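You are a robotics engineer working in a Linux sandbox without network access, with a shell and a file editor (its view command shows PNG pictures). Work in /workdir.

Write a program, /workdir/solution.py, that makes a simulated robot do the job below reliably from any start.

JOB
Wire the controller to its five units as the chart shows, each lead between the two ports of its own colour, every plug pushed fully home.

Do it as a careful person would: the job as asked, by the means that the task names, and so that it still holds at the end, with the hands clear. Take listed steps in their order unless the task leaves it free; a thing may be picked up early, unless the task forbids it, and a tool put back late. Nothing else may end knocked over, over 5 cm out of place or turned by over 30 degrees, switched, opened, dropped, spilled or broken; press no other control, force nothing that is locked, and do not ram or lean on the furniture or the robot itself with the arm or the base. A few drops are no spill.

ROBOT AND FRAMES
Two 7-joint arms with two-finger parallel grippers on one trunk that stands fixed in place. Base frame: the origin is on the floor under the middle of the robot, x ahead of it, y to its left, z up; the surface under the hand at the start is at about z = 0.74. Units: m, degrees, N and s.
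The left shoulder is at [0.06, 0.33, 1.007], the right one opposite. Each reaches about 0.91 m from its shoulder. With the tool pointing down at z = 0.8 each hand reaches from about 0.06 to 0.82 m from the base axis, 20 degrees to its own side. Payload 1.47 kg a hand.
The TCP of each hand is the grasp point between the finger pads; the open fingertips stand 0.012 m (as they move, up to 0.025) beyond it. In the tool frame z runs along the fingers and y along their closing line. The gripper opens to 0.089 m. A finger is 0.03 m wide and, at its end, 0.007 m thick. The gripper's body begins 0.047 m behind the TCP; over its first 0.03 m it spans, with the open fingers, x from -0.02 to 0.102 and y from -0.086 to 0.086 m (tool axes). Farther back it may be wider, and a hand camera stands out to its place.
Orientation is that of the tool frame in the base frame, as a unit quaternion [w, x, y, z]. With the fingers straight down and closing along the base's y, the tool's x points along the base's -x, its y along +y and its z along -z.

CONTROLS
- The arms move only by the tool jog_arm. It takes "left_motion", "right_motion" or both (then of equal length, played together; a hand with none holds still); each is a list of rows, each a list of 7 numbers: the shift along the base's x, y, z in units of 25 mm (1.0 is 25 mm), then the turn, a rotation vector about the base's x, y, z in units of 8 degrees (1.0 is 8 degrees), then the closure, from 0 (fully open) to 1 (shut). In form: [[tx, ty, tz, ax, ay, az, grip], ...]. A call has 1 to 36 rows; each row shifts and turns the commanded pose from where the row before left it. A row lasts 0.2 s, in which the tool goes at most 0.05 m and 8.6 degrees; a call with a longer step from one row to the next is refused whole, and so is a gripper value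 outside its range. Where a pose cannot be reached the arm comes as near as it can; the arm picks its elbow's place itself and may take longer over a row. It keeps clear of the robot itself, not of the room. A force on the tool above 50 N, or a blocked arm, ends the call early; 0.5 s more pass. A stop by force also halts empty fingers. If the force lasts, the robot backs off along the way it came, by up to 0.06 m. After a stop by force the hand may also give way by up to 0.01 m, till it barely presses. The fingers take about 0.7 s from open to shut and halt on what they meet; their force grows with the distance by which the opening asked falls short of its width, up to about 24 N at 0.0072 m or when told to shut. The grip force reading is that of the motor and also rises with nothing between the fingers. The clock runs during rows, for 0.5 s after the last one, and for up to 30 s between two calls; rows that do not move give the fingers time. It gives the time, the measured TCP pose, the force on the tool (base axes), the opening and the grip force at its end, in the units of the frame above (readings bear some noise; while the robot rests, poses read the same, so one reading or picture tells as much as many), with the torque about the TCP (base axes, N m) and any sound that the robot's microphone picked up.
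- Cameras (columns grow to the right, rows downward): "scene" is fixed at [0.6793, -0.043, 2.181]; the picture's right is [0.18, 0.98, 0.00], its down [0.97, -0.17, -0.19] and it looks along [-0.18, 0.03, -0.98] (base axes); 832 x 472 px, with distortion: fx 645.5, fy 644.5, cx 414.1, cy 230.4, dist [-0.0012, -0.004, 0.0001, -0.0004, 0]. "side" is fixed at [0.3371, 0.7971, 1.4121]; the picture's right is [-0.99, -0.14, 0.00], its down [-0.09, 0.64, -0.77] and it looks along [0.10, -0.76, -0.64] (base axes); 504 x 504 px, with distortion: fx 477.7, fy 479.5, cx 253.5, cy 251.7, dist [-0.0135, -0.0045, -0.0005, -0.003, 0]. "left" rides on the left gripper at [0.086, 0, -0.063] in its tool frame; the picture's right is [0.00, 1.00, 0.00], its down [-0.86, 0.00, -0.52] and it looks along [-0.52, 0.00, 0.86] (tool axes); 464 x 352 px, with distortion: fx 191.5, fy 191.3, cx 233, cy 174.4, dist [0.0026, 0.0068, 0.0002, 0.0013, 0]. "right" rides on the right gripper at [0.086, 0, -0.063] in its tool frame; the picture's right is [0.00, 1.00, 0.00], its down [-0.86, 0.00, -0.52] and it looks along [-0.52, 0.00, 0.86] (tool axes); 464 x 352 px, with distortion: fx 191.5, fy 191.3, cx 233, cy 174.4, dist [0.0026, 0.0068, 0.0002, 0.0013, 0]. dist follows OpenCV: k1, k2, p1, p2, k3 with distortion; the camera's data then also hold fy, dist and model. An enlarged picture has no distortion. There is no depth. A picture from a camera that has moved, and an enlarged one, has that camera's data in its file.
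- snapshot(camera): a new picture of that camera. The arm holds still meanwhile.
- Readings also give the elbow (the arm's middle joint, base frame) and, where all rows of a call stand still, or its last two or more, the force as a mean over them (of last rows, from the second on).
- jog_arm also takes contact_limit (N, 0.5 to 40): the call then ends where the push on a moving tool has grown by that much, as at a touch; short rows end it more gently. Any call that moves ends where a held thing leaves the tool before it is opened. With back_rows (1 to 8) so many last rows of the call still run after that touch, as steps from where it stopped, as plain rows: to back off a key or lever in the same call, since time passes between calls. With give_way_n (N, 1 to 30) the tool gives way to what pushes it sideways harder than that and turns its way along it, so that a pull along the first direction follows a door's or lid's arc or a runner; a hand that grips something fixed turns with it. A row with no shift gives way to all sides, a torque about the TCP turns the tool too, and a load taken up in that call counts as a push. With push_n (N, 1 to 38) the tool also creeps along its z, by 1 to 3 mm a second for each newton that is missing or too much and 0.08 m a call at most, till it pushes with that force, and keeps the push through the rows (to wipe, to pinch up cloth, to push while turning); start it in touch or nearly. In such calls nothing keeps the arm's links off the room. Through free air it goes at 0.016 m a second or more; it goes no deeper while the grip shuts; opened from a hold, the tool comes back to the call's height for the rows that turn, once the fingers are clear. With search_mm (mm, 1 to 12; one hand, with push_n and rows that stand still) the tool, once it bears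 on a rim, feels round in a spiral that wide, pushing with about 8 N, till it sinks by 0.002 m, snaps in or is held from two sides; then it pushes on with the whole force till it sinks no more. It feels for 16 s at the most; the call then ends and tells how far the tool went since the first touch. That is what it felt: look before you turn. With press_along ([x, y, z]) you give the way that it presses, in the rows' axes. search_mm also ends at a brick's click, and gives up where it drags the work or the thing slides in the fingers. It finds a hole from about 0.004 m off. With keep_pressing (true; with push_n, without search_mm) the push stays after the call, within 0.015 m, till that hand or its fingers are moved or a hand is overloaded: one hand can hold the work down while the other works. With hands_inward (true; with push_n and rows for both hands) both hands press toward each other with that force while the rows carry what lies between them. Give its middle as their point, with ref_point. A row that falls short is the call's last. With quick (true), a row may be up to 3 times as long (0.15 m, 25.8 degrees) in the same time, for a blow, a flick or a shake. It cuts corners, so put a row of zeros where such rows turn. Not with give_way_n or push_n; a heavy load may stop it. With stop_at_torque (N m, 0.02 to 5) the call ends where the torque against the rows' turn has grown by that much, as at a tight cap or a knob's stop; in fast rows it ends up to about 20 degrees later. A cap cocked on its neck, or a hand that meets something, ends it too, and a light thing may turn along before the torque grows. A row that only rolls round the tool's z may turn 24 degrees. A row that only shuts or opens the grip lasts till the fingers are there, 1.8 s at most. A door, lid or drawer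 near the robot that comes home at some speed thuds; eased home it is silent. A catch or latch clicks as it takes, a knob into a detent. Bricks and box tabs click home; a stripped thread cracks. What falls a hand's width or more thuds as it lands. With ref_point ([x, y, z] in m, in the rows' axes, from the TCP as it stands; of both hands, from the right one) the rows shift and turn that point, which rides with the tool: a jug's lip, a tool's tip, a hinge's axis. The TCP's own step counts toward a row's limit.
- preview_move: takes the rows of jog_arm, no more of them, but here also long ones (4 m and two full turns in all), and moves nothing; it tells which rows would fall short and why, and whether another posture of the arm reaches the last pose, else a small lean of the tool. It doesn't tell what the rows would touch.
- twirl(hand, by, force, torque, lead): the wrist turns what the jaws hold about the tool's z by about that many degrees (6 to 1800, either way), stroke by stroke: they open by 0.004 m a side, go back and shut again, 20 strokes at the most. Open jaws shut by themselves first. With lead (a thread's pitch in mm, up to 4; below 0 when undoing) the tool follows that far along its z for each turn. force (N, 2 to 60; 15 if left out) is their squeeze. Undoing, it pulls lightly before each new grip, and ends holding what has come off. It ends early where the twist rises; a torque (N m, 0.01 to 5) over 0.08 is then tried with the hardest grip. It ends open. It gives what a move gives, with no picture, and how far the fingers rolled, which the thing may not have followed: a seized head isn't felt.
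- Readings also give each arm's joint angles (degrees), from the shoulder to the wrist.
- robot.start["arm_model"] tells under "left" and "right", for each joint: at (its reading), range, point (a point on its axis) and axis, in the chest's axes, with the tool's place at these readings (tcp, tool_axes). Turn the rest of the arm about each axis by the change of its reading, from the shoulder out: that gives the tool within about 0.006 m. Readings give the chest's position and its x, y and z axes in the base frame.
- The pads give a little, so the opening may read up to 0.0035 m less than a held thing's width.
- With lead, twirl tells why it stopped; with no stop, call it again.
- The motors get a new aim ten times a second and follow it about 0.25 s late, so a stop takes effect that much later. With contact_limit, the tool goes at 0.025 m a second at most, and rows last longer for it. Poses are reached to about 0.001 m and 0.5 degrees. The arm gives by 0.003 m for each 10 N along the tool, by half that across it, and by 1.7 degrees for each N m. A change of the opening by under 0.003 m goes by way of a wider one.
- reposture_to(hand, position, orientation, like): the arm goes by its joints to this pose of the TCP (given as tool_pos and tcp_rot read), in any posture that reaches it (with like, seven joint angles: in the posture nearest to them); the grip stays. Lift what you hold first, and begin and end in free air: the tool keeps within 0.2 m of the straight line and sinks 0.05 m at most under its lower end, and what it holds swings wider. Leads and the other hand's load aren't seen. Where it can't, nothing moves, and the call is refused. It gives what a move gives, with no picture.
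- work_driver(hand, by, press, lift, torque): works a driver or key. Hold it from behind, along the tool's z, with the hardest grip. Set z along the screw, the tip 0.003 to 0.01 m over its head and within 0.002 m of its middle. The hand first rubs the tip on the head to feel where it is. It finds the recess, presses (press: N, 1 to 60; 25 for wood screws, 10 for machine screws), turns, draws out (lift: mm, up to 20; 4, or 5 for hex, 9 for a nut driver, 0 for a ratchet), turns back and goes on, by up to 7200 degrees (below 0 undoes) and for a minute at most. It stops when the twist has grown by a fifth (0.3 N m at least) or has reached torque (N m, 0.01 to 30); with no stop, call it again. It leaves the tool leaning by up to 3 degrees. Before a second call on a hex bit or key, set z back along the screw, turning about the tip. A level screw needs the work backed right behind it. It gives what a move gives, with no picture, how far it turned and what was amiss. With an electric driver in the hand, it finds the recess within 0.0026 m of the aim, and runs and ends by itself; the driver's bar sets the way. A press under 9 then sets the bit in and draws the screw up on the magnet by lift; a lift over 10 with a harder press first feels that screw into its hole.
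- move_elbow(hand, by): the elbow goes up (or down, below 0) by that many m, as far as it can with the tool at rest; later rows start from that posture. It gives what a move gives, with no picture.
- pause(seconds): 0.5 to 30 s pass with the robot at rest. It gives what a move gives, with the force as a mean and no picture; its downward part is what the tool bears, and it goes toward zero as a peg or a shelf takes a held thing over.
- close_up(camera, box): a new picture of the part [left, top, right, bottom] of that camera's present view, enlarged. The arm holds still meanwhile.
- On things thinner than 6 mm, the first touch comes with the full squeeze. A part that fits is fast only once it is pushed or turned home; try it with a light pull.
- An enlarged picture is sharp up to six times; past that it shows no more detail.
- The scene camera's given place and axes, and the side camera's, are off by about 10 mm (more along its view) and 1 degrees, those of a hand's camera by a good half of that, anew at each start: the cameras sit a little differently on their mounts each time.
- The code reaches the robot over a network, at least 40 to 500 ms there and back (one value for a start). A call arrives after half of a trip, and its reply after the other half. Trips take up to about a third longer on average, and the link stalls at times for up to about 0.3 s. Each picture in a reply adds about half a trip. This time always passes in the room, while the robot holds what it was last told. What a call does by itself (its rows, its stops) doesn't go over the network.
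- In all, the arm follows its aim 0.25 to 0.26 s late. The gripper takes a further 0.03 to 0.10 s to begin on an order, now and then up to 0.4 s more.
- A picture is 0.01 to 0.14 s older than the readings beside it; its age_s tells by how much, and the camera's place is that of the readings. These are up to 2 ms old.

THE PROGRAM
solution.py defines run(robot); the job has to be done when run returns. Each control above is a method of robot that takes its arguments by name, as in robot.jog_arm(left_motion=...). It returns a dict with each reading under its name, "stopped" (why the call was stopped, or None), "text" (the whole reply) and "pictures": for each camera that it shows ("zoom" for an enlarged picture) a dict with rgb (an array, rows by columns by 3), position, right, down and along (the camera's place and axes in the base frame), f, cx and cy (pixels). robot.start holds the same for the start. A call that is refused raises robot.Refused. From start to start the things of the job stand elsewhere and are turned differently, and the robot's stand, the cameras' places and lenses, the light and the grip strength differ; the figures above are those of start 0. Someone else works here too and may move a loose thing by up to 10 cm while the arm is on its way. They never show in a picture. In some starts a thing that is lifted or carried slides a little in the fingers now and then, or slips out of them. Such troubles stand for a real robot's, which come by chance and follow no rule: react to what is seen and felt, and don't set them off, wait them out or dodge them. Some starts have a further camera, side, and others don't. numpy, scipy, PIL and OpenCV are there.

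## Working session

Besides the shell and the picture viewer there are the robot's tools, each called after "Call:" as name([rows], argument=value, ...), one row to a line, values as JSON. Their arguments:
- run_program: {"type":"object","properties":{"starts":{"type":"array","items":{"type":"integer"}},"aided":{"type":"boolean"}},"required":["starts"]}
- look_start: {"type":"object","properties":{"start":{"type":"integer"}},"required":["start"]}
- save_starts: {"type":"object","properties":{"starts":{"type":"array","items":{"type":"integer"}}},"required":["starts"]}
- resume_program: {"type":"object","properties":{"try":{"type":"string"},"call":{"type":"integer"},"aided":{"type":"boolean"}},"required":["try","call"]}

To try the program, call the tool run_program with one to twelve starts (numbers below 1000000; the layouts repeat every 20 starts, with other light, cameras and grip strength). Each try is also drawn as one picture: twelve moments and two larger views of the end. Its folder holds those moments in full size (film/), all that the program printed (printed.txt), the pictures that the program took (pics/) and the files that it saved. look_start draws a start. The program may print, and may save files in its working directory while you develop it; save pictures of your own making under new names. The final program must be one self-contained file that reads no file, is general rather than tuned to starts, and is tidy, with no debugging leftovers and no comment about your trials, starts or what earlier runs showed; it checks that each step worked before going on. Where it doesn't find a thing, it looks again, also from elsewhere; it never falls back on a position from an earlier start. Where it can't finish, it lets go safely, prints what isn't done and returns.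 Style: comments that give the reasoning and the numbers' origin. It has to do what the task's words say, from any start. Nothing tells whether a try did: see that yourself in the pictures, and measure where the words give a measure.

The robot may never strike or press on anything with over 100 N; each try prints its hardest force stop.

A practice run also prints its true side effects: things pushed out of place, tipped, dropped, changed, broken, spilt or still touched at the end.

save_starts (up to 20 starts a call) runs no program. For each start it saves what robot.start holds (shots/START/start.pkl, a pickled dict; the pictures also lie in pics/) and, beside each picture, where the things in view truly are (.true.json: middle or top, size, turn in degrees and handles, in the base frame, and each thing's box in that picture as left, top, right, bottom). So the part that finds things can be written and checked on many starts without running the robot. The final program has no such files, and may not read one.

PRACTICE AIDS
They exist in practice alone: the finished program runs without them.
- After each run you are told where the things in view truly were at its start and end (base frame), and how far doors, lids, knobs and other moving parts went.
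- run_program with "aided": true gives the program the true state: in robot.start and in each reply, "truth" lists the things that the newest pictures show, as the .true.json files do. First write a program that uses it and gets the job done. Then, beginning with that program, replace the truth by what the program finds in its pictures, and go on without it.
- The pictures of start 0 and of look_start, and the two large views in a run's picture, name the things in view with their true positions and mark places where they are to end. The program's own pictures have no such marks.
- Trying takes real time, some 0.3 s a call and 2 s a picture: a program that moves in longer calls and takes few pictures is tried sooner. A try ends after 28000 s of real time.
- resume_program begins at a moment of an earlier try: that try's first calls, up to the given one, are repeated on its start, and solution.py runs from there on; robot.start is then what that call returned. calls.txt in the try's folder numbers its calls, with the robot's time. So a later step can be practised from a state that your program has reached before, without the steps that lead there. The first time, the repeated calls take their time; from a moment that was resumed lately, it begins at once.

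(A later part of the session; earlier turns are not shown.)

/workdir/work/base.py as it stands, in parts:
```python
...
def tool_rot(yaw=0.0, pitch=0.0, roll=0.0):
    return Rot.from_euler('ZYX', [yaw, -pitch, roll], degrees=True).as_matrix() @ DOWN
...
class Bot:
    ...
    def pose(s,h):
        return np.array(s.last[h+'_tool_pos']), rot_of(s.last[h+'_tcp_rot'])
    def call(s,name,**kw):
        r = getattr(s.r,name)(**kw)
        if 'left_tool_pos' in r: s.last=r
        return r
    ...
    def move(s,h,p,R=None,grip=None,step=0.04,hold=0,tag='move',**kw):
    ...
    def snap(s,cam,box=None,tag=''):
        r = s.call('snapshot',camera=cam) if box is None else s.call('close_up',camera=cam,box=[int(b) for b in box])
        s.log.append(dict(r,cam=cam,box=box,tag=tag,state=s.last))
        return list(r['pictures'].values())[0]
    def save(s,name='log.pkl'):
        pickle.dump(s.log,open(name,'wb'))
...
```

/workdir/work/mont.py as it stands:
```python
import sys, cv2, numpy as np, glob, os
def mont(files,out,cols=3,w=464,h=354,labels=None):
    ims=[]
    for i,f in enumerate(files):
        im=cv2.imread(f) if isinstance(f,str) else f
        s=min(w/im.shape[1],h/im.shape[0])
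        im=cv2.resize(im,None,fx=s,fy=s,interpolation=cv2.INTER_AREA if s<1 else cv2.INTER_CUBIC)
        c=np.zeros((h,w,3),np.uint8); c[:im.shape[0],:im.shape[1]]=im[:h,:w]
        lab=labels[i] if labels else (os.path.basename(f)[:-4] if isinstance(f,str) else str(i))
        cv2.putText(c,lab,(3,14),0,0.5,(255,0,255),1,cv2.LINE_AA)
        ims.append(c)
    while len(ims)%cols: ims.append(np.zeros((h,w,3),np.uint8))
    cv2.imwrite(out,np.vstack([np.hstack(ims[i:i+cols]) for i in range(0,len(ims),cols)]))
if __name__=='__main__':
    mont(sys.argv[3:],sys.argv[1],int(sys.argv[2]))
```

Call:
run_program(starts=[0,2,9,14], aided=true)

```text
start 0: the program ran to its end; ended at 32 s after 19 calls; force stops 0; side effects: none; picture: runs/007_start0/film.png
truly, at the start (base frame, m): red lead middle [0.358, 0.167, 0.743]; red plug middle [0.502, 0.189, 0.748], turned -102.0 degrees; red plug middle [0.48, 0.087, 0.748], turned -102.0 degrees; blue lead middle [0.313, -0.017, 0.742]; blue plug middle [0.451, -0.002, 0.746], turned -106.0 degrees; blue plug middle [0.423, -0.102, 0.746], turned -106.0 degrees; yellow lead middle [0.477, 0.443, 0.743]; yellow plug middle [0.611, 0.407, 0.747], turned -127.0 degrees; yellow plug middle [0.548, 0.324, 0.747], turned -127.0 degrees; green lead middle [0.382, -0.38, 0.743]; green plug middle [0.482, -0.286, 0.746], turned -69.0 degrees; green plug middle [0.519, -0.383, 0.746], turned -69.0 degrees; grey lead middle [0.427, 0.038, 0.748]; grey plug middle [0.564, 0.033, 0.746], turned -117.0 degrees; grey plug middle [0.517, -0.059, 0.746], turned -117.0 degrees
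truly, at the end (base frame, m): red lead middle [0.358, 0.166, 0.743]; red plug middle [0.502, 0.188, 0.748], turned -98.0 degrees; red plug middle [0.48, 0.087, 0.748], turned -102.0 degrees; blue lead middle [0.313, -0.017, 0.742]; blue plug middle [0.451, -0.002, 0.746], turned -106.0 degrees; blue plug middle [0.423, -0.102, 0.746], turned -106.0 degrees; yellow lead middle [0.398, 0.042, 0.745]; yellow plug middle [0.475, 0.221, 0.748], turned -35.0 degrees; yellow plug middle [0.508, -0.117, 0.747], turned -129.0 degrees; green lead middle [0.382, -0.38, 0.743]; green plug middle [0.482, -0.286, 0.746], turned -69.0 degrees; green plug middle [0.519, -0.383, 0.746], turned -69.0 degrees; grey lead middle [0.427, 0.038, 0.748]; grey plug middle [0.564, 0.033, 0.746], turned -117.0 degrees; grey plug middle [0.517, -0.059, 0.746], turned -117.0 degrees
[0.74, 0.756]
     yellow plug [0.613, 0.41, 0.749] -36.0 90 [0.739, 0.759]
     yellow plug [0.545, 0.321, 0.895] -37.0 90 [0.888, 0.902]
move err [1.9 3.2 1.7] [-0.2 -0.1 -0.3] left [0.4719, 0.1032, 0.9017] F [0.1, 0.1, -0.4] M [0.03, 0.01, 0.03] w 0.0159 24.1 t 16.4 []
     red plug [0.502, 0.189, 0.748] -12.0 90 [0.74, 0.756]
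     red plug [0.48, 0.087, 0.748] -12.0 90 [0.74, 0.756]
     yellow plug [0.55, 0.339, 0.748] 36.0 90 [0.74, 0.756]
     yellow plug [0.476, 0.103, 0.879] -1.0 90 [0.872, 0.886]
move err [ 1.1 -0.1  0. ] [ 0.1 -0.1  0. ] left [0.4711, -0.0201, 0.9] F [0.3, 0.0, -0.8] M [0.0, -0.01, 0.02] w 0.0159 23.3 t 19.1 []
     red plug [0.502, 0.189, 0.748] -12.0 90 [0.74, 0.756]
     red plug [0.48, 0.087, 0.748] -12.0 90 [0.74, 0.756]
     yellow plug [0.495, 0.267, 0.749] 50.0 90 [0.739, 0.76]
     yellow plug [0.475, -0.02, 0.878] 0.0 90 [0.87, 0.885]
move err [-0.9 45.3  1.2] [-0.1 -0.5  0.2] left [0.4691, -0.1047, 0.9012] F [0.3, -0.5, -0.4] M [0.04, 0.01, 0.01] w 0.0159 23.8 t 21.7 []
     red plug [0.502, 0.188, 0.748] -9.0 90 [0.74, 0.756]
     red plug [0.48, 0.087, 0.748] -12.0 90 [0.74, 0.756]
     yellow plug [0.469, 0.224, 0.75] 63.0 89 [0.738, 0.761]
     yellow plug [0.473, -0.104, 0.879] 0.0 90 [0.872, 0.886]
move err [  0.4  43.4 100.1] [-0.6 -0.3  0.2] left [0.4704, -0.1066, 0.8901] F [-1.0, 0.4, -0.8] M [0.0, 0.0, 0.03] w 0.0159 23.7 t 23.5 []
move err [  0.6  42.9 112.6] [-0.6 -0.3  0.7] left [0.4706, -0.1071, 0.8816] F [-0.6, -0.7, -0.2] M [0.0, 0.01, -0.03] w 0.0159 23.7 t 25.1 []
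open left [0.4707, -0.1071, 0.8819] F [0.5, 0.1, -0.2] M [0.0, -0.04, 0.02] w 0.0279 0.0 t 26.9 ['heard: thud']
lift left [0.47, -0.1059, 0.9084] F [0.6, 0.4, -0.2] M [-0.02, 0.02, -0.01] w 0.0279 0.2 t 28.2 []
move err [ 5.1 -0.5  2.1] [-0.2 -0.1  0.1] left [0.3651, 0.1495, 1.0821] F [-0.3, -0.1, 0.7] M [0.01, 0.01, 0.01] w 0.0279 0.0 t 31.0 []
     red plug [0.502, 0.188, 0.748] -8.0 90 [0.74, 0.756]
     red plug [0.48, 0.087, 0.748] -12.0 90 [0.74, 0.756]
     blue plug [0.451, -0.002, 0.746] -16.0 90 [0.74, 0.753]
     blue plug [0.423, -0.102, 0.746] -16.0 90 [0.74, 0.753]
     yellow plug [0.475, 0.221, 0.748] 55.0 85 [0.739, 0.758]
     yellow plug [0.508, -0.117, 0.747] -39.0 90 [0.74, 0.754]
     green plug [0.482, -0.286, 0.746] 21.0 90 [0.74, 0.753]
     green plug [0.519, -0.383, 0.746] 21.0 90 [0.74, 0.753]
     grey plug [0.564, 0.033, 0.746] -27.0 90 [0.74, 0.752]
     grey plug [0.517, -0.059, 0.746] -27.0 90 [0.74, 0.752]

start 2: the program ran to its end; ended at 27 s after 19 calls; force stops 0; side effects: none; picture: runs/007_start2/film.png
truly, at the start (base frame, m): red lead middle [0.419, 0.175, 0.743]; red plug middle [0.558, 0.222, 0.748], turned -92.0 degrees; red plug middle [0.554, 0.118, 0.748], turned -92.0 degrees; blue lead middle [0.377, -0.118, 0.743]; blue plug middle [0.517, -0.113, 0.746], turned -110.0 degrees; blue plug middle [0.481, -0.21, 0.746], turned -110.0 degrees; yellow lead middle [0.28, 0.261, 0.74]; yellow plug middle [0.418, 0.268, 0.747], turned -109.0 degrees; yellow plug middle [0.383, 0.169, 0.747], turned -109.0 degrees; green lead middle [0.4, -0.345, 0.743]; green plug middle [0.536, -0.334, 0.746], turned -108.0 degrees; green plug middle [0.504, -0.433, 0.746], turned -108.0 degrees; grey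 lead middle [0.365, -0.002, 0.743]; grey plug middle [0.492, 0.045, 0.746], turned -92.0 degrees; grey plug middle [0.489, -0.059, 0.746], turned -92.0 degrees
truly, at the end (base frame, m): red lead middle [0.42, 0.155, 0.743]; red plug middle [0.557, 0.222, 0.748], turned -79.0 degrees; red plug middle [0.554, 0.118, 0.748], turned -91.0 degrees; blue lead middle [0.377, -0.118, 0.743]; blue plug middle [0.517, -0.113, 0.746], turned -110.0 degrees; blue plug middle [0.481, -0.21, 0.746], turned -110.0 degrees; yellow lead middle [0.375, 0.006, 0.746]; yellow plug middle [0.407, 0.217, 0.748], turned -4.0 degrees; yellow plug middle [0.48, -0.151, 0.747], turned -115.0 degrees; green lead middle [0.4, -0.345, 0.743]; green plug middle [0.536, -0.334, 0.746], turned -108.0 degrees; green plug middle [0.504, -0.433, 0.746], turned -108.0 degrees; grey lead middle [0.365, -0.002, 0.743]; grey plug middle [0.492, 0.045, 0.746], turned -92.0 degrees; grey plug middle [0.489, -0.059, 0.746], turned -92.0 degrees
 0.118, 0.748] -2.0 90 [0.74, 0.756]
     yellow plug [0.42, 0.272, 0.749] -19.0 90 [0.739, 0.759]
     yellow plug [0.386, 0.171, 0.897] -19.0 90 [0.89, 0.904]
move err [-2.9 -0.4 -1.4] [-0.1  0.   0.1] left [0.4671, 0.0996, 0.8986] F [-0.2, 0.5, -0.4] M [0.01, 0.02, -0.02] w 0.0161 27.9 t 12.8 []
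     red plug [0.558, 0.222, 0.748] -2.0 90 [0.74, 0.756]
     red plug [0.554, 0.118, 0.748] -2.0 90 [0.74, 0.756]
     yellow plug [0.427, 0.273, 0.748] 29.0 90 [0.739, 0.756]
     yellow plug [0.472, 0.099, 0.878] 0.0 89 [0.87, 0.885]
move err [-0.5 -1.4  1.9] [0. 0. 0.] left [0.4695, -0.0214, 0.9019] F [0.9, 0.4, -0.8] M [-0.03, 0.0, -0.01] w 0.0161 28.0 t 14.8 []
     red plug [0.558, 0.222, 0.748] -2.0 90 [0.74, 0.756]
     red plug [0.554, 0.118, 0.748] -2.0 90 [0.74, 0.756]
     yellow plug [0.421, 0.26, 0.749] 65.0 90 [0.739, 0.759]
     yellow plug [0.474, -0.022, 0.881] 0.0 89 [0.873, 0.888]
move err [-0.7  1.5 -0.2] [ 0.   0.  -0.1] left [0.4693, -0.1485, 0.8998] F [-0.8, -0.2, 0.6] M [0.0, 0.0, 0.03] w 0.0161 28.3 t 17.0 []
     red plug [0.557, 0.222, 0.748] 11.0 90 [0.74, 0.756]
     red plug [0.554, 0.118, 0.748] -1.0 90 [0.74, 0.756]
     yellow plug [0.407, 0.217, 0.748] 86.0 90 [0.74, 0.757]
     yellow plug [0.474, -0.148, 0.879] 0.0 89 [0.871, 0.886]
move err [0.1 2.2 0.9] [-0.1  0.   0. ] left [0.4701, -0.1478, 0.7909] F [0.5, 0.4, 0.1] M [0.01, 0.02, -0.01] w 0.0161 27.9 t 19.1 []
move err [ 0.5 -0.6 -0.6] [-0.1  0.   0. ] left [0.4705, -0.1506, 0.7684] F [0.1, 0.0, 0.4] M [-0.02, -0.02, 0.0] w 0.0161 28.2 t 20.6 []
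open left [0.4706, -0.1508, 0.7686] F [0.2, 0.2, 0.1] M [-0.03, 0.02, -0.01] w 0.0287 0.0 t 21.8 []
lift left [0.4716, -0.1496, 0.9165] F [0.6, -0.5, -0.8] M [-0.02, 0.03, 0.01] w 0.0287 0.0 t 23.6 []
move err [ 1.4 -2.3  2.4] [ 0.2 -0.1 -0.2] left [0.3614, 0.1477, 1.0824] F [0.6, 0.3, 0.1] M [-0.04, -0.04, 0.03] w 0.0287 0.0 t 26.9 []
     red plug [0.557, 0.222, 0.748] 11.0 90 [0.74, 0.756]
     red plug [0.554, 0.118, 0.748] -1.0 90 [0.74, 0.756]
     blue plug [0.517, -0.113, 0.746] -20.0 90 [0.74, 0.753]
     blue plug [0.481, -0.21, 0.746] -20.0 90 [0.74, 0.753]
     yellow plug [0.407, 0.217, 0.748] 86.0 90 [0.74, 0.757]
     yellow plug [0.48, -0.151, 0.747] -25.0 90 [0.74, 0.754]
     green plug [0.536, -0.334, 0.746] -18.0 90 [0.74, 0.753]
     green plug [0.504, -0.433, 0.746] -18.0 90 [0.74, 0.753]
     grey plug [0.492, 0.045, 0.746] -2.0 90 [0.74, 0.752]
     grey plug [0.489, -0.059, 0.746] -2.0 90 [0.74, 0.752]

start 9: the program ran to its end; ended at 30 s after 19 calls; force stops 0; side effects: none; picture: runs/007_start9/film.png
truly, at the start (base frame, m): red lead middle [0.34, 0.149, 0.743]; red plug middle [0.483, 0.178, 0.748], turned -100.0 degrees; red plug middle [0.466, 0.075, 0.748], turned -99.0 degrees; blue lead middle [0.325, -0.184, 0.743]; blue plug middle [0.459, -0.146, 0.746], turned -96.0 degrees; blue plug middle [0.448, -0.25, 0.746], turned -96.0 degrees; yellow lead middle [0.37, 0.238, 0.744]; yellow plug middle [0.46, 0.343, 0.747], turned -62.0 degrees; yellow plug middle [0.508, 0.251, 0.747], turned -63.0 degrees; green lead middle [0.352, -0.342, 0.743]; green plug middle [0.482, -0.298, 0.746], turned -94.0 degrees; green plug middle [0.475, -0.402, 0.746], turned -94.0 degrees; grey lead middle [0.316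, 0.002, 0.743]; grey plug middle [0.452, 0.005, 0.746], turned -111.0 degrees; grey plug middle [0.415, -0.092, 0.746], turned -111.0 degrees
truly, at the end (base frame, m): red lead middle [0.37, 0.041, 0.747]; red plug middle [0.497, 0.04, 0.75], turned -65.0 degrees; red plug middle [0.484, 0.009, 0.748], turned -92.0 degrees; blue lead middle [0.326, -0.184, 0.743]; blue plug middle [0.459, -0.147, 0.746], turned -96.0 degrees; blue plug middle [0.448, -0.25, 0.746], turned -96.0 degrees; yellow lead middle [0.392, 0.041, 0.754]; yellow plug middle [0.436, 0.246, 0.747], turned -34.0 degrees; yellow plug middle [0.46, -0.171, 0.753], turned -162.0 degrees; green lead middle [0.352, -0.342, 0.743]; green plug middle [0.482, -0.298, 0.746], turned -94.0 degrees; green plug middle [0.475, -0.402, 0.746], turned -94.0 degrees; grey lead middle [0.315, -0.013, 0.743]; grey plug middle [0.453, -0.006, 0.746], turned -100.0 degrees; grey plug middle [0.423, -0.081, 0.746], turned -102.0 degrees
0.904]
move err [ 1.  -0.8  0.4] [-0.5 -0.1 -0.1] left [0.471, 0.0992, 0.9004] F [-0.3, -0.2, -0.1] M [0.01, -0.03, -0.01] w 0.0159 28.4 t 14.0 []
     red plug [0.5, 0.14, 0.748] 9.0 90 [0.74, 0.756]
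     red plug [0.466, 0.075, 0.748] -9.0 90 [0.74, 0.756]
     yellow plug [0.46, 0.343, 0.747] 31.0 90 [0.74, 0.754]
     yellow plug [0.477, 0.099, 0.877] 0.0 90 [0.87, 0.884]
move err [ 1.7  0.4 -0.4] [0.  0.1 0.1] left [0.4717, -0.0196, 0.8996] F [0.3, -0.2, -0.3] M [0.02, 0.02, 0.01] w 0.0159 27.5 t 16.3 []
     red plug [0.495, 0.077, 0.748] 26.0 89 [0.74, 0.757]
     red plug [0.47, 0.041, 0.748] -3.0 90 [0.74, 0.756]
     yellow plug [0.443, 0.302, 0.747] 60.0 90 [0.74, 0.754]
     yellow plug [0.477, -0.019, 0.876] 0.0 90 [0.868, 0.883]
move err [-1.2  1.  -0.2] [0.5 0.  0.2] left [0.4688, -0.149, 0.8998] F [0.1, 0.1, 0.0] M [0.0, 0.01, -0.05] w 0.0159 27.6 t 18.8 []
     red plug [0.494, 0.052, 0.749] 29.0 88 [0.738, 0.76]
     red plug [0.484, 0.009, 0.748] -2.0 90 [0.74, 0.756]
     yellow plug [0.426, 0.226, 0.747] 74.0 89 [0.74, 0.755]
     yellow plug [0.475, -0.149, 0.876] 0.0 90 [0.869, 0.883]
move err [-0.4  0.5 -0.3] [ 0.1 -0.1 -0.3] left [0.4696, -0.1495, 0.7897] F [-0.3, 0.8, 0.1] M [-0.01, -0.03, 0.0] w 0.0159 28.0 t 21.2 []
move err [-0.5  0.8 14.4] [ 0.1 -0.1 -0.3] left [0.4695, -0.1492, 0.7834] F [0.5, -0.4, 1.2] M [0.02, -0.01, -0.02] w 0.0159 28.0 t 22.7 ["stopped in row 2 (left hand): the force on the tool changed by as much as was asked; the commanded pose now lies on the row's line, as far along as the tool got"]
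open left [0.4695, -0.1493, 0.7833] F [1.0, -0.8, 0.3] M [0.02, 0.01, -0.01] w 0.0282 0.2 t 24.4 []
lift left [0.4695, -0.1499, 0.9341] F [0.6, -0.2, -1.2] M [0.03, 0.02, 0.02] w 0.0282 0.1 t 26.5 []
move err [-0.1 -2.5  0. ] [-0.1 -0.1  0.1] left [0.3599, 0.1475, 1.08] F [0.6, -0.2, 0.5] M [0.02, 0.02, 0.0] w 0.0282 0.1 t 29.8 []
     red plug [0.497, 0.04, 0.75] 25.0 90 [0.739, 0.761]
     red plug [0.484, 0.009, 0.748] -2.0 90 [0.74, 0.756]
     blue plug [0.459, -0.147, 0.746] -6.0 90 [0.74, 0.753]
     blue plug [0.448, -0.25, 0.746] -6.0 90 [0.74, 0.753]
     yellow plug [0.436, 0.246, 0.747] 56.0 90 [0.74, 0.754]
     yellow plug [0.46, -0.171, 0.753] -72.0 72 [0.736, 0.77]
     green plug [0.482, -0.298, 0.746] -4.0 90 [0.74, 0.753]
     green plug [0.475, -0.402, 0.746] -4.0 90 [0.74, 0.753]
     grey plug [0.453, -0.006, 0.746] -10.0 90 [0.74, 0.752]
     grey plug [0.423, -0.081, 0.746] -12.0 90 [0.74, 0.752]

start 14: the program ran to its end; ended at 25 s after 19 calls; force stops 0; side effects: none; picture: runs/007_start14/film.png
truly, at the start (base frame, m): red lead middle [0.304, 0.157, 0.745]; red plug middle [0.413, 0.257, 0.748], turned -73.0 degrees; red plug middle [0.445, 0.162, 0.748], turned -64.0 degrees; blue lead middle [0.344, -0.194, 0.743]; blue plug middle [0.447, -0.102, 0.746], turned -70.0 degrees; blue plug middle [0.483, -0.199, 0.746], turned -69.0 degrees; yellow lead middle [0.323, 0.261, 0.743]; yellow plug middle [0.451, 0.313, 0.747], turned -90.0 degrees; yellow plug middle [0.45, 0.208, 0.747], turned -85.0 degrees; green lead middle [0.309, -0.324, 0.743]; green plug middle [0.398, -0.218, 0.747], turned -63.0 degrees; green plug middle [0.445, -0.314, 0.746], turned -63.0 degrees; grey lead middle [0.366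, 0.048, 0.744]; grey plug middle [0.502, 0.063, 0.746], turned -104.0 degrees; grey plug middle [0.473, -0.036, 0.746], turned -107.0 degrees
truly, at the end (base frame, m): red lead middle [0.313, 0.136, 0.744]; red plug middle [0.442, 0.163, 0.748], turned -86.0 degrees; red plug middle [0.45, 0.147, 0.748], turned -69.0 degrees; blue lead middle [0.344, -0.194, 0.743]; blue plug middle [0.447, -0.102, 0.746], turned -70.0 degrees; blue plug middle [0.483, -0.199, 0.746], turned -69.0 degrees; yellow lead middle [0.373, 0.017, 0.747]; yellow plug middle [0.418, 0.227, 0.747], turned -11.0 degrees; yellow plug middle [0.475, -0.15, 0.749], turned -113.0 degrees; green lead middle [0.309, -0.324, 0.743]; green plug middle [0.398, -0.218, 0.747], turned -63.0 degrees; green plug middle [0.445, -0.314, 0.746], turned -63.0 degrees; grey lead middle [0.366, 0.047, 0.744]; grey plug middle [0.502, 0.063, 0.746], turned -104.0 degrees; grey plug middle [0.473, -0.036, 0.746], turned -107.0 degrees
r [ 3.8  1.4 -0.5] [ 0.   0.  -0.1] left [0.4738, 0.1014, 0.8995] F [0.0, 0.1, -0.3] M [0.0, 0.01, -0.03] w 0.0162 28.3 t 11.4 []
     red plug [0.413, 0.256, 0.748] 25.0 90 [0.74, 0.756]
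     red plug [0.445, 0.162, 0.748] 26.0 90 [0.74, 0.756]
     yellow plug [0.453, 0.312, 0.748] 21.0 90 [0.74, 0.756]
     yellow plug [0.477, 0.101, 0.879] 0.0 90 [0.872, 0.887]
move err [-2.  -0.6  0.3] [ 0.   0.  -0.1] left [0.468, -0.0206, 0.9003] F [-0.1, 0.5, -0.8] M [-0.04, -0.02, -0.02] w 0.0162 28.4 t 13.2 []
     red plug [0.433, 0.225, 0.748] 14.0 90 [0.74, 0.756]
     red plug [0.445, 0.162, 0.748] 26.0 90 [0.74, 0.756]
     yellow plug [0.448, 0.311, 0.749] 59.0 90 [0.739, 0.759]
     yellow plug [0.472, -0.021, 0.88] 0.0 90 [0.873, 0.887]
move err [-1.9  2.9  0.6] [-0.1  0.  -0.1] left [0.4681, -0.1471, 0.9006] F [0.6, -0.7, 1.2] M [-0.01, 0.0, 0.01] w 0.0162 27.5 t 15.2 []
     red plug [0.442, 0.164, 0.748] 4.0 88 [0.739, 0.758]
     red plug [0.45, 0.147, 0.748] 22.0 90 [0.74, 0.756]
     yellow plug [0.418, 0.227, 0.747] 79.0 90 [0.74, 0.754]
     yellow plug [0.472, -0.147, 0.88] 0.0 90 [0.873, 0.887]
move err [ 0.4 -2.1  0.3] [ 0.2 -0.3  0.3] left [0.4704, -0.1521, 0.7903] F [0.3, -0.6, 0.9] M [0.06, -0.01, -0.03] w 0.0162 27.5 t 16.9 []
move err [ 0.1  0.  -1.4] [ 0.1  0.2 -0.2] left [0.4701, -0.15, 0.7676] F [-0.5, -0.4, 0.2] M [-0.01, 0.03, -0.02] w 0.0162 28.9 t 18.8 ["stopped in row 3 (left hand): the force on the tool changed by as much as was asked; the commanded pose now lies on the row's line, as far along as the tool got"]
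open left [0.47, -0.1499, 0.7676] F [0.5, -0.3, -0.5] M [-0.02, -0.02, 0.01] w 0.0287 0.0 t 19.8 []
lift left [0.4716, -0.1488, 0.9208] F [0.3, -0.1, 2.0] M [0.02, -0.01, 0.0] w 0.0287 0.0 t 21.8 []
move err [ 0.4  0.4 -5.1] [-0.3 -0.1  0.3] left [0.3604, 0.1504, 1.0749] F [0.9, 0.0, 0.1] M [0.0, -0.01, 0.03] w 0.0287 0.1 t 24.4 []
     red plug [0.442, 0.163, 0.748] 4.0 88 [0.739, 0.758]
     red plug [0.45, 0.147, 0.748] 21.0 90 [0.74, 0.756]
     blue plug [0.447, -0.102, 0.746] 20.0 90 [0.74, 0.753]
     blue plug [0.483, -0.199, 0.746] 21.0 90 [0.74, 0.753]
     yellow plug [0.418, 0.227, 0.747] 79.0 90 [0.74, 0.754]
     yellow plug [0.475, -0.15, 0.749] -23.0 84 [0.739, 0.758]
     green plug [0.398, -0.218, 0.747] 27.0 89 [0.74, 0.754]
     green plug [0.445, -0.314, 0.746] 27.0 90 [0.74, 0.753]
     grey plug [0.502, 0.063, 0.746] -14.0 90 [0.74, 0.752]
     grey plug [0.473, -0.036, 0.746] -17.0 90 [0.74, 0.752]
```

```bash
cd /workdir; for d in $(ls -d runs/*/ | tail -4); do echo $d; grep -E "yellow plug" $d/printed.txt | cut -c1-220 | tail -6; done; python3 work/mont.py work/m.png 5 $(for d in $(ls -d runs/*/ | tail -4); do ls $d/pics/*.png | grep -v 000_; done )
```

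```text
runs/007_start0/
     yellow plug [0.495, 0.267, 0.749] 50.0 90 [0.739, 0.76]
     yellow plug [0.475, -0.02, 0.878] 0.0 90 [0.87, 0.885]
     yellow plug [0.469, 0.224, 0.75] 63.0 89 [0.738, 0.761]
     yellow plug [0.473, -0.104, 0.879] 0.0 90 [0.872, 0.886]
     yellow plug [0.475, 0.221, 0.748] 55.0 85 [0.739, 0.758]
     yellow plug [0.508, -0.117, 0.747] -39.0 90 [0.74, 0.754]
runs/007_start14/
     yellow plug [0.448, 0.311, 0.749] 59.0 90 [0.739, 0.759]
     yellow plug [0.472, -0.021, 0.88] 0.0 90 [0.873, 0.887]
     yellow plug [0.418, 0.227, 0.747] 79.0 90 [0.74, 0.754]
     yellow plug [0.472, -0.147, 0.88] 0.0 90 [0.873, 0.887]
     yellow plug [0.418, 0.227, 0.747] 79.0 90 [0.74, 0.754]
     yellow plug [0.475, -0.15, 0.749] -23.0 84 [0.739, 0.758]
runs/007_start2/
     yellow plug [0.421, 0.26, 0.749] 65.0 90 [0.739, 0.759]
     yellow plug [0.474, -0.022, 0.881] 0.0 89 [0.873, 0.888]
     yellow plug [0.407, 0.217, 0.748] 86.0 90 [0.74, 0.757]
     yellow plug [0.474, -0.148, 0.879] 0.0 89 [0.871, 0.886]
     yellow plug [0.407, 0.217, 0.748] 86.0 90 [0.74, 0.757]
     yellow plug [0.48, -0.151, 0.747] -25.0 90 [0.74, 0.754]
runs/007_start9/
     yellow plug [0.443, 0.302, 0.747] 60.0 90 [0.74, 0.754]
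     yellow plug [0.477, -0.019, 0.876] 0.0 90 [0.868, 0.883]
     yellow plug [0.426, 0.226, 0.747] 74.0 89 [0.74, 0.755]
     yellow plug [0.475, -0.149, 0.876] 0.0 90 [0.869, 0.883]
     yellow plug [0.436, 0.246, 0.747] 56.0 90 [0.74, 0.754]
     yellow plug [0.46, -0.171, 0.753] -72.0 72 [0.736, 0.77]
```

View /workdir/work/m.png

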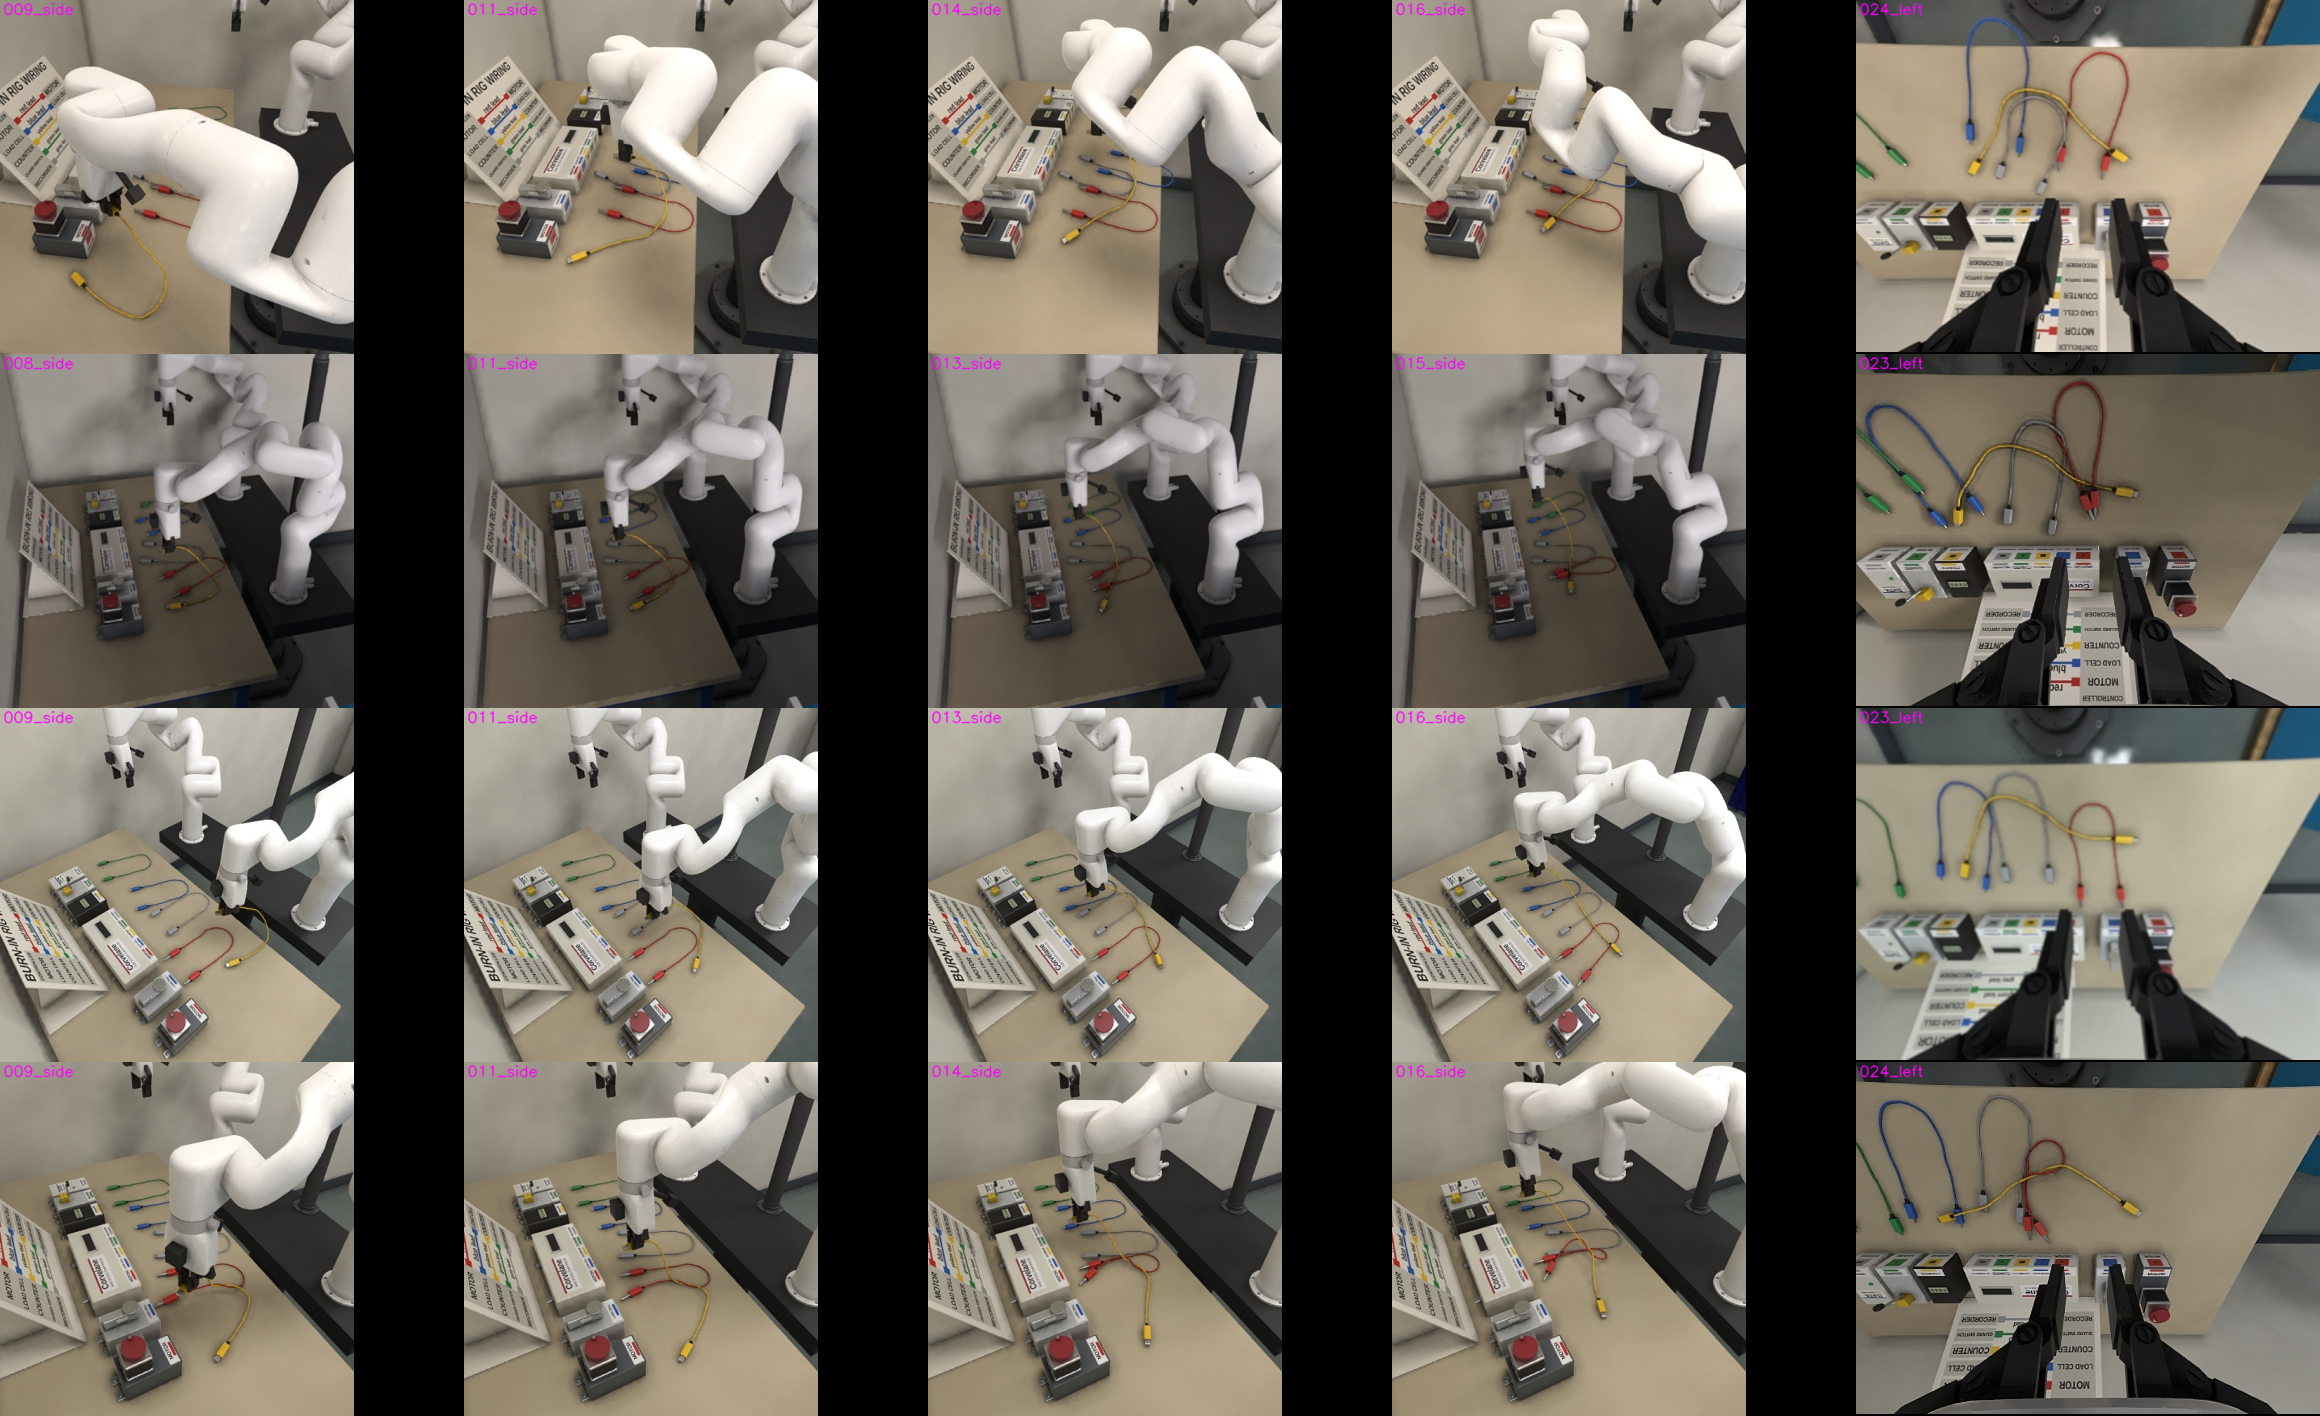

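```bash
cd /workdir
cat > work/e6.py <<'EOF'
def run(robot):
    b=Bot(robot); b.show=lambda *a:None
    for h,o,s in (('left','right',1),('right','left',-1)):
        b.move(o,[0.32,-s*0.48,1.05],tool_rot())
        b.move(h,[0.42,s*0.05,0.98],tool_rot(0,20),grip=0)
        b.snap(h,None,'far'); b.snap(h,[116,60,348,236],'far2')
        for y in (0.12,0.36):
            b.move(h,[0.50,s*y,1.03],tool_rot(0,-13))
            b.snap(h,None,'top'); b.snap(h,[126,0,338,160],'top2');b.snap(h,[126,80,338,240],'top2')
        r=b.call('preview_move',**{h+'_motion':[[0,-s*10,-8,0,0,0,0],[0,-s*12,0,0,0,0,0],[0,-s*4,0,0,0,0,0]]})
        b.log.append(r)
        r=b.call('preview_move',**{h+'_motion':[[0,0,-8,0,0,0,0]]})
        b.log.append(r)
    b.save()
EOF
cat work/base.py work/e6.py > solution.py
```

```text
(no output)
```

Call:
run_program(starts=[2,12,18,19], aided=true)

```text
start 2: the program ran to its end; ended at 28 s after 28 calls; force stops 0; side effects: none; picture: runs/008_start2/film.png
truly, at the start (base frame, m): red lead middle [0.419, 0.175, 0.743]; red plug middle [0.558, 0.222, 0.748], turned -92.0 degrees; red plug middle [0.554, 0.118, 0.748], turned -92.0 degrees; blue lead middle [0.377, -0.118, 0.743]; blue plug middle [0.517, -0.113, 0.746], turned -110.0 degrees; blue plug middle [0.481, -0.21, 0.746], turned -110.0 degrees; yellow lead middle [0.28, 0.261, 0.74]; yellow plug middle [0.418, 0.268, 0.747], turned -109.0 degrees; yellow plug middle [0.383, 0.169, 0.747], turned -109.0 degrees; green lead middle [0.4, -0.345, 0.743]; green plug middle [0.536, -0.334, 0.746], turned -108.0 degrees; green plug middle [0.504, -0.433, 0.746], turned -108.0 degrees; grey lead middle [0.365, -0.002, 0.743]; grey plug middle [0.492,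 0.045, 0.746], turned -92.0 degrees; grey plug middle [0.489, -0.059, 0.746], turned -92.0 degrees
truly, at the end (base frame, m): red lead middle [0.419, 0.175, 0.743]; red plug middle [0.558, 0.222, 0.748], turned -92.0 degrees; red plug middle [0.554, 0.118, 0.748], turned -92.0 degrees; blue lead middle [0.377, -0.118, 0.743]; blue plug middle [0.517, -0.113, 0.746], turned -110.0 degrees; blue plug middle [0.481, -0.21, 0.746], turned -110.0 degrees; yellow lead middle [0.28, 0.261, 0.74]; yellow plug middle [0.418, 0.268, 0.747], turned -109.0 degrees; yellow plug middle [0.383, 0.169, 0.747], turned -109.0 degrees; green lead middle [0.4, -0.345, 0.743]; green plug middle [0.536, -0.334, 0.746], turned -108.0 degrees; green plug middle [0.504, -0.433, 0.746], turned -108.0 degrees; grey lead middle [0.365, -0.002, 0.743]; grey plug middle [0.492, 0.045, 0.746], turned -92.0 degrees; grey plug middle [0.489, -0.059, 0.746], turned -92.0 degrees

start 12: the program ran to its end; ended at 24 s after 28 calls; force stops 0; side effects: none; picture: runs/008_start12/film.png
truly, at the start (base frame, m): red lead middle [0.338, 0.057, 0.743]; red plug middle [0.476, 0.105, 0.748], turned -91.0 degrees; red plug middle [0.473, 0.001, 0.748], turned -91.0 degrees; blue lead middle [0.353, -0.3, 0.743]; blue plug middle [0.477, -0.238, 0.746], turned -85.0 degrees; blue plug middle [0.485, -0.341, 0.746], turned -85.0 degrees; yellow lead middle [0.397, 0.303, 0.743]; yellow plug middle [0.533, 0.329, 0.747], turned -101.0 degrees; yellow plug middle [0.513, 0.227, 0.747], turned -101.0 degrees; green lead middle [0.255, -0.429, 0.742]; green plug middle [0.386, -0.392, 0.746], turned -96.0 degrees; green plug middle [0.374, -0.495, 0.746], turned -96.0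 degrees; grey lead middle [0.346, -0.168, 0.743]; grey plug middle [0.457, -0.089, 0.746], turned -77.0 degrees; grey plug middle [0.481, -0.19, 0.746], turned -77.0 degrees
truly, at the end (base frame, m): red lead middle [0.338, 0.057, 0.743]; red plug middle [0.476, 0.105, 0.748], turned -91.0 degrees; red plug middle [0.473, 0.001, 0.748], turned -91.0 degrees; blue lead middle [0.353, -0.3, 0.743]; blue plug middle [0.477, -0.238, 0.746], turned -85.0 degrees; blue plug middle [0.485, -0.341, 0.746], turned -85.0 degrees; yellow lead middle [0.397, 0.303, 0.743]; yellow plug middle [0.533, 0.329, 0.747], turned -101.0 degrees; yellow plug middle [0.513, 0.227, 0.747], turned -101.0 degrees; green lead middle [0.255, -0.429, 0.742]; green plug middle [0.386, -0.392, 0.746], turned -96.0 degrees; green plug middle [0.374, -0.495, 0.746], turned -96.0 degrees; grey lead middle [0.346, -0.168, 0.743]; grey plug middle [0.457, -0.089, 0.746], turned -77.0 degrees; grey plug middle [0.481, -0.19, 0.746], turned -77.0 degrees; wiring chart middle [0.827, -0.133, 0.873], turned -88.0 degrees

start 18: the program ran to its end; ended at 30 s after 28 calls; force stops 0; side effects: none; picture: runs/008_start18/film.png
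truly, at the start (base frame, m): red lead middle [0.328, 0.204, 0.743]; red plug middle [0.465, 0.256, 0.748], turned -90.0 degrees; red plug middle [0.465, 0.152, 0.748], turned -90.0 degrees; blue lead middle [0.273, -0.053, 0.743]; blue plug middle [0.393, 0.017, 0.746], turned -82.0 degrees; blue plug middle [0.408, -0.086, 0.746], turned -82.0 degrees; yellow lead middle [0.377, 0.41, 0.743]; yellow plug middle [0.512, 0.441, 0.747], turned -99.0 degrees; yellow plug middle [0.496, 0.338, 0.747], turned -99.0 degrees; green lead middle [0.36, -0.296, 0.743]; green plug middle [0.488, -0.248, 0.746], turned -92.0 degrees; green plug middle [0.484, -0.352, 0.746], turned -92.0 degrees; grey lead middle [0.358, -0.112, 0.743]; grey plug middle [0.468, -0.031, 0.746], turned -76.0 degrees; grey plug middle [0.493, -0.132, 0.746], turned -76.0 degrees
truly, at the end (base frame, m): red lead middle [0.328, 0.204, 0.743]; red plug middle [0.465, 0.256, 0.748], turned -90.0 degrees; red plug middle [0.465, 0.152, 0.748], turned -90.0 degrees; blue lead middle [0.273, -0.053, 0.743]; blue plug middle [0.393, 0.017, 0.746], turned -82.0 degrees; blue plug middle [0.408, -0.086, 0.746], turned -82.0 degrees; yellow lead middle [0.377, 0.41, 0.743]; yellow plug middle [0.512, 0.441, 0.747], turned -99.0 degrees; yellow plug middle [0.496, 0.338, 0.747], turned -99.0 degrees; green lead middle [0.36, -0.296, 0.743]; green plug middle [0.488, -0.248, 0.746], turned -92.0 degrees; green plug middle [0.484, -0.352, 0.746], turned -92.0 degrees; grey lead middle [0.358, -0.112, 0.743]; grey plug middle [0.468, -0.031, 0.746], turned -76.0 degrees; grey plug middle [0.493, -0.132, 0.746], turned -76.0 degrees

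start 19: the program ran to its end; ended at 20 s after 28 calls; force stops 0; side effects: none; picture: runs/008_start19/film.png
truly, at the start (base frame, m): red lead middle [0.319, 0.153, 0.743]; red plug middle [0.464, 0.14, 0.748], turned -116.0 degrees; red plug middle [0.419, 0.047, 0.748], turned -116.0 degrees; blue lead middle [0.324, -0.123, 0.743]; blue plug middle [0.444, -0.052, 0.746], turned -81.0 degrees; blue plug middle [0.459, -0.155, 0.746], turned -81.0 degrees; yellow lead middle [0.411, 0.386, 0.743]; yellow plug middle [0.538, 0.441, 0.747], turned -89.0 degrees; yellow plug middle [0.541, 0.337, 0.747], turned -89.0 degrees; green lead middle [0.309, -0.316, 0.742]; green plug middle [0.404, -0.217, 0.746], turned -66.0 degrees; green plug middle [0.446, -0.313, 0.746], turned -66.0 degrees; grey lead middle [0.44, 0.092, 0.749]; grey plug middle [0.559, 0.142, 0.746], turned -86.0 degrees; grey plug middle [0.566, 0.039, 0.746], turned -86.0 degrees; wiring chart middle [0.872, 0.11, 0.873], turned -91.0 degrees
truly, at the end (base frame, m): red lead middle [0.319, 0.153, 0.743]; red plug middle [0.464, 0.14, 0.748], turned -116.0 degrees; red plug middle [0.419, 0.047, 0.748], turned -116.0 degrees; blue lead middle [0.324, -0.123, 0.743]; blue plug middle [0.444, -0.052, 0.746], turned -81.0 degrees; blue plug middle [0.459, -0.155, 0.746], turned -81.0 degrees; yellow lead middle [0.411, 0.386, 0.743]; yellow plug middle [0.538, 0.441, 0.747], turned -89.0 degrees; yellow plug middle [0.541, 0.337, 0.747], turned -89.0 degrees; green lead middle [0.309, -0.316, 0.742]; green plug middle [0.404, -0.217, 0.746], turned -66.0 degrees; green plug middle [0.446, -0.313, 0.746], turned -66.0 degrees; grey lead middle [0.44, 0.092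, 0.749]; grey plug middle [0.559, 0.142, 0.746], turned -86.0 degrees; grey plug middle [0.566, 0.039, 0.746], turned -86.0 degrees
```

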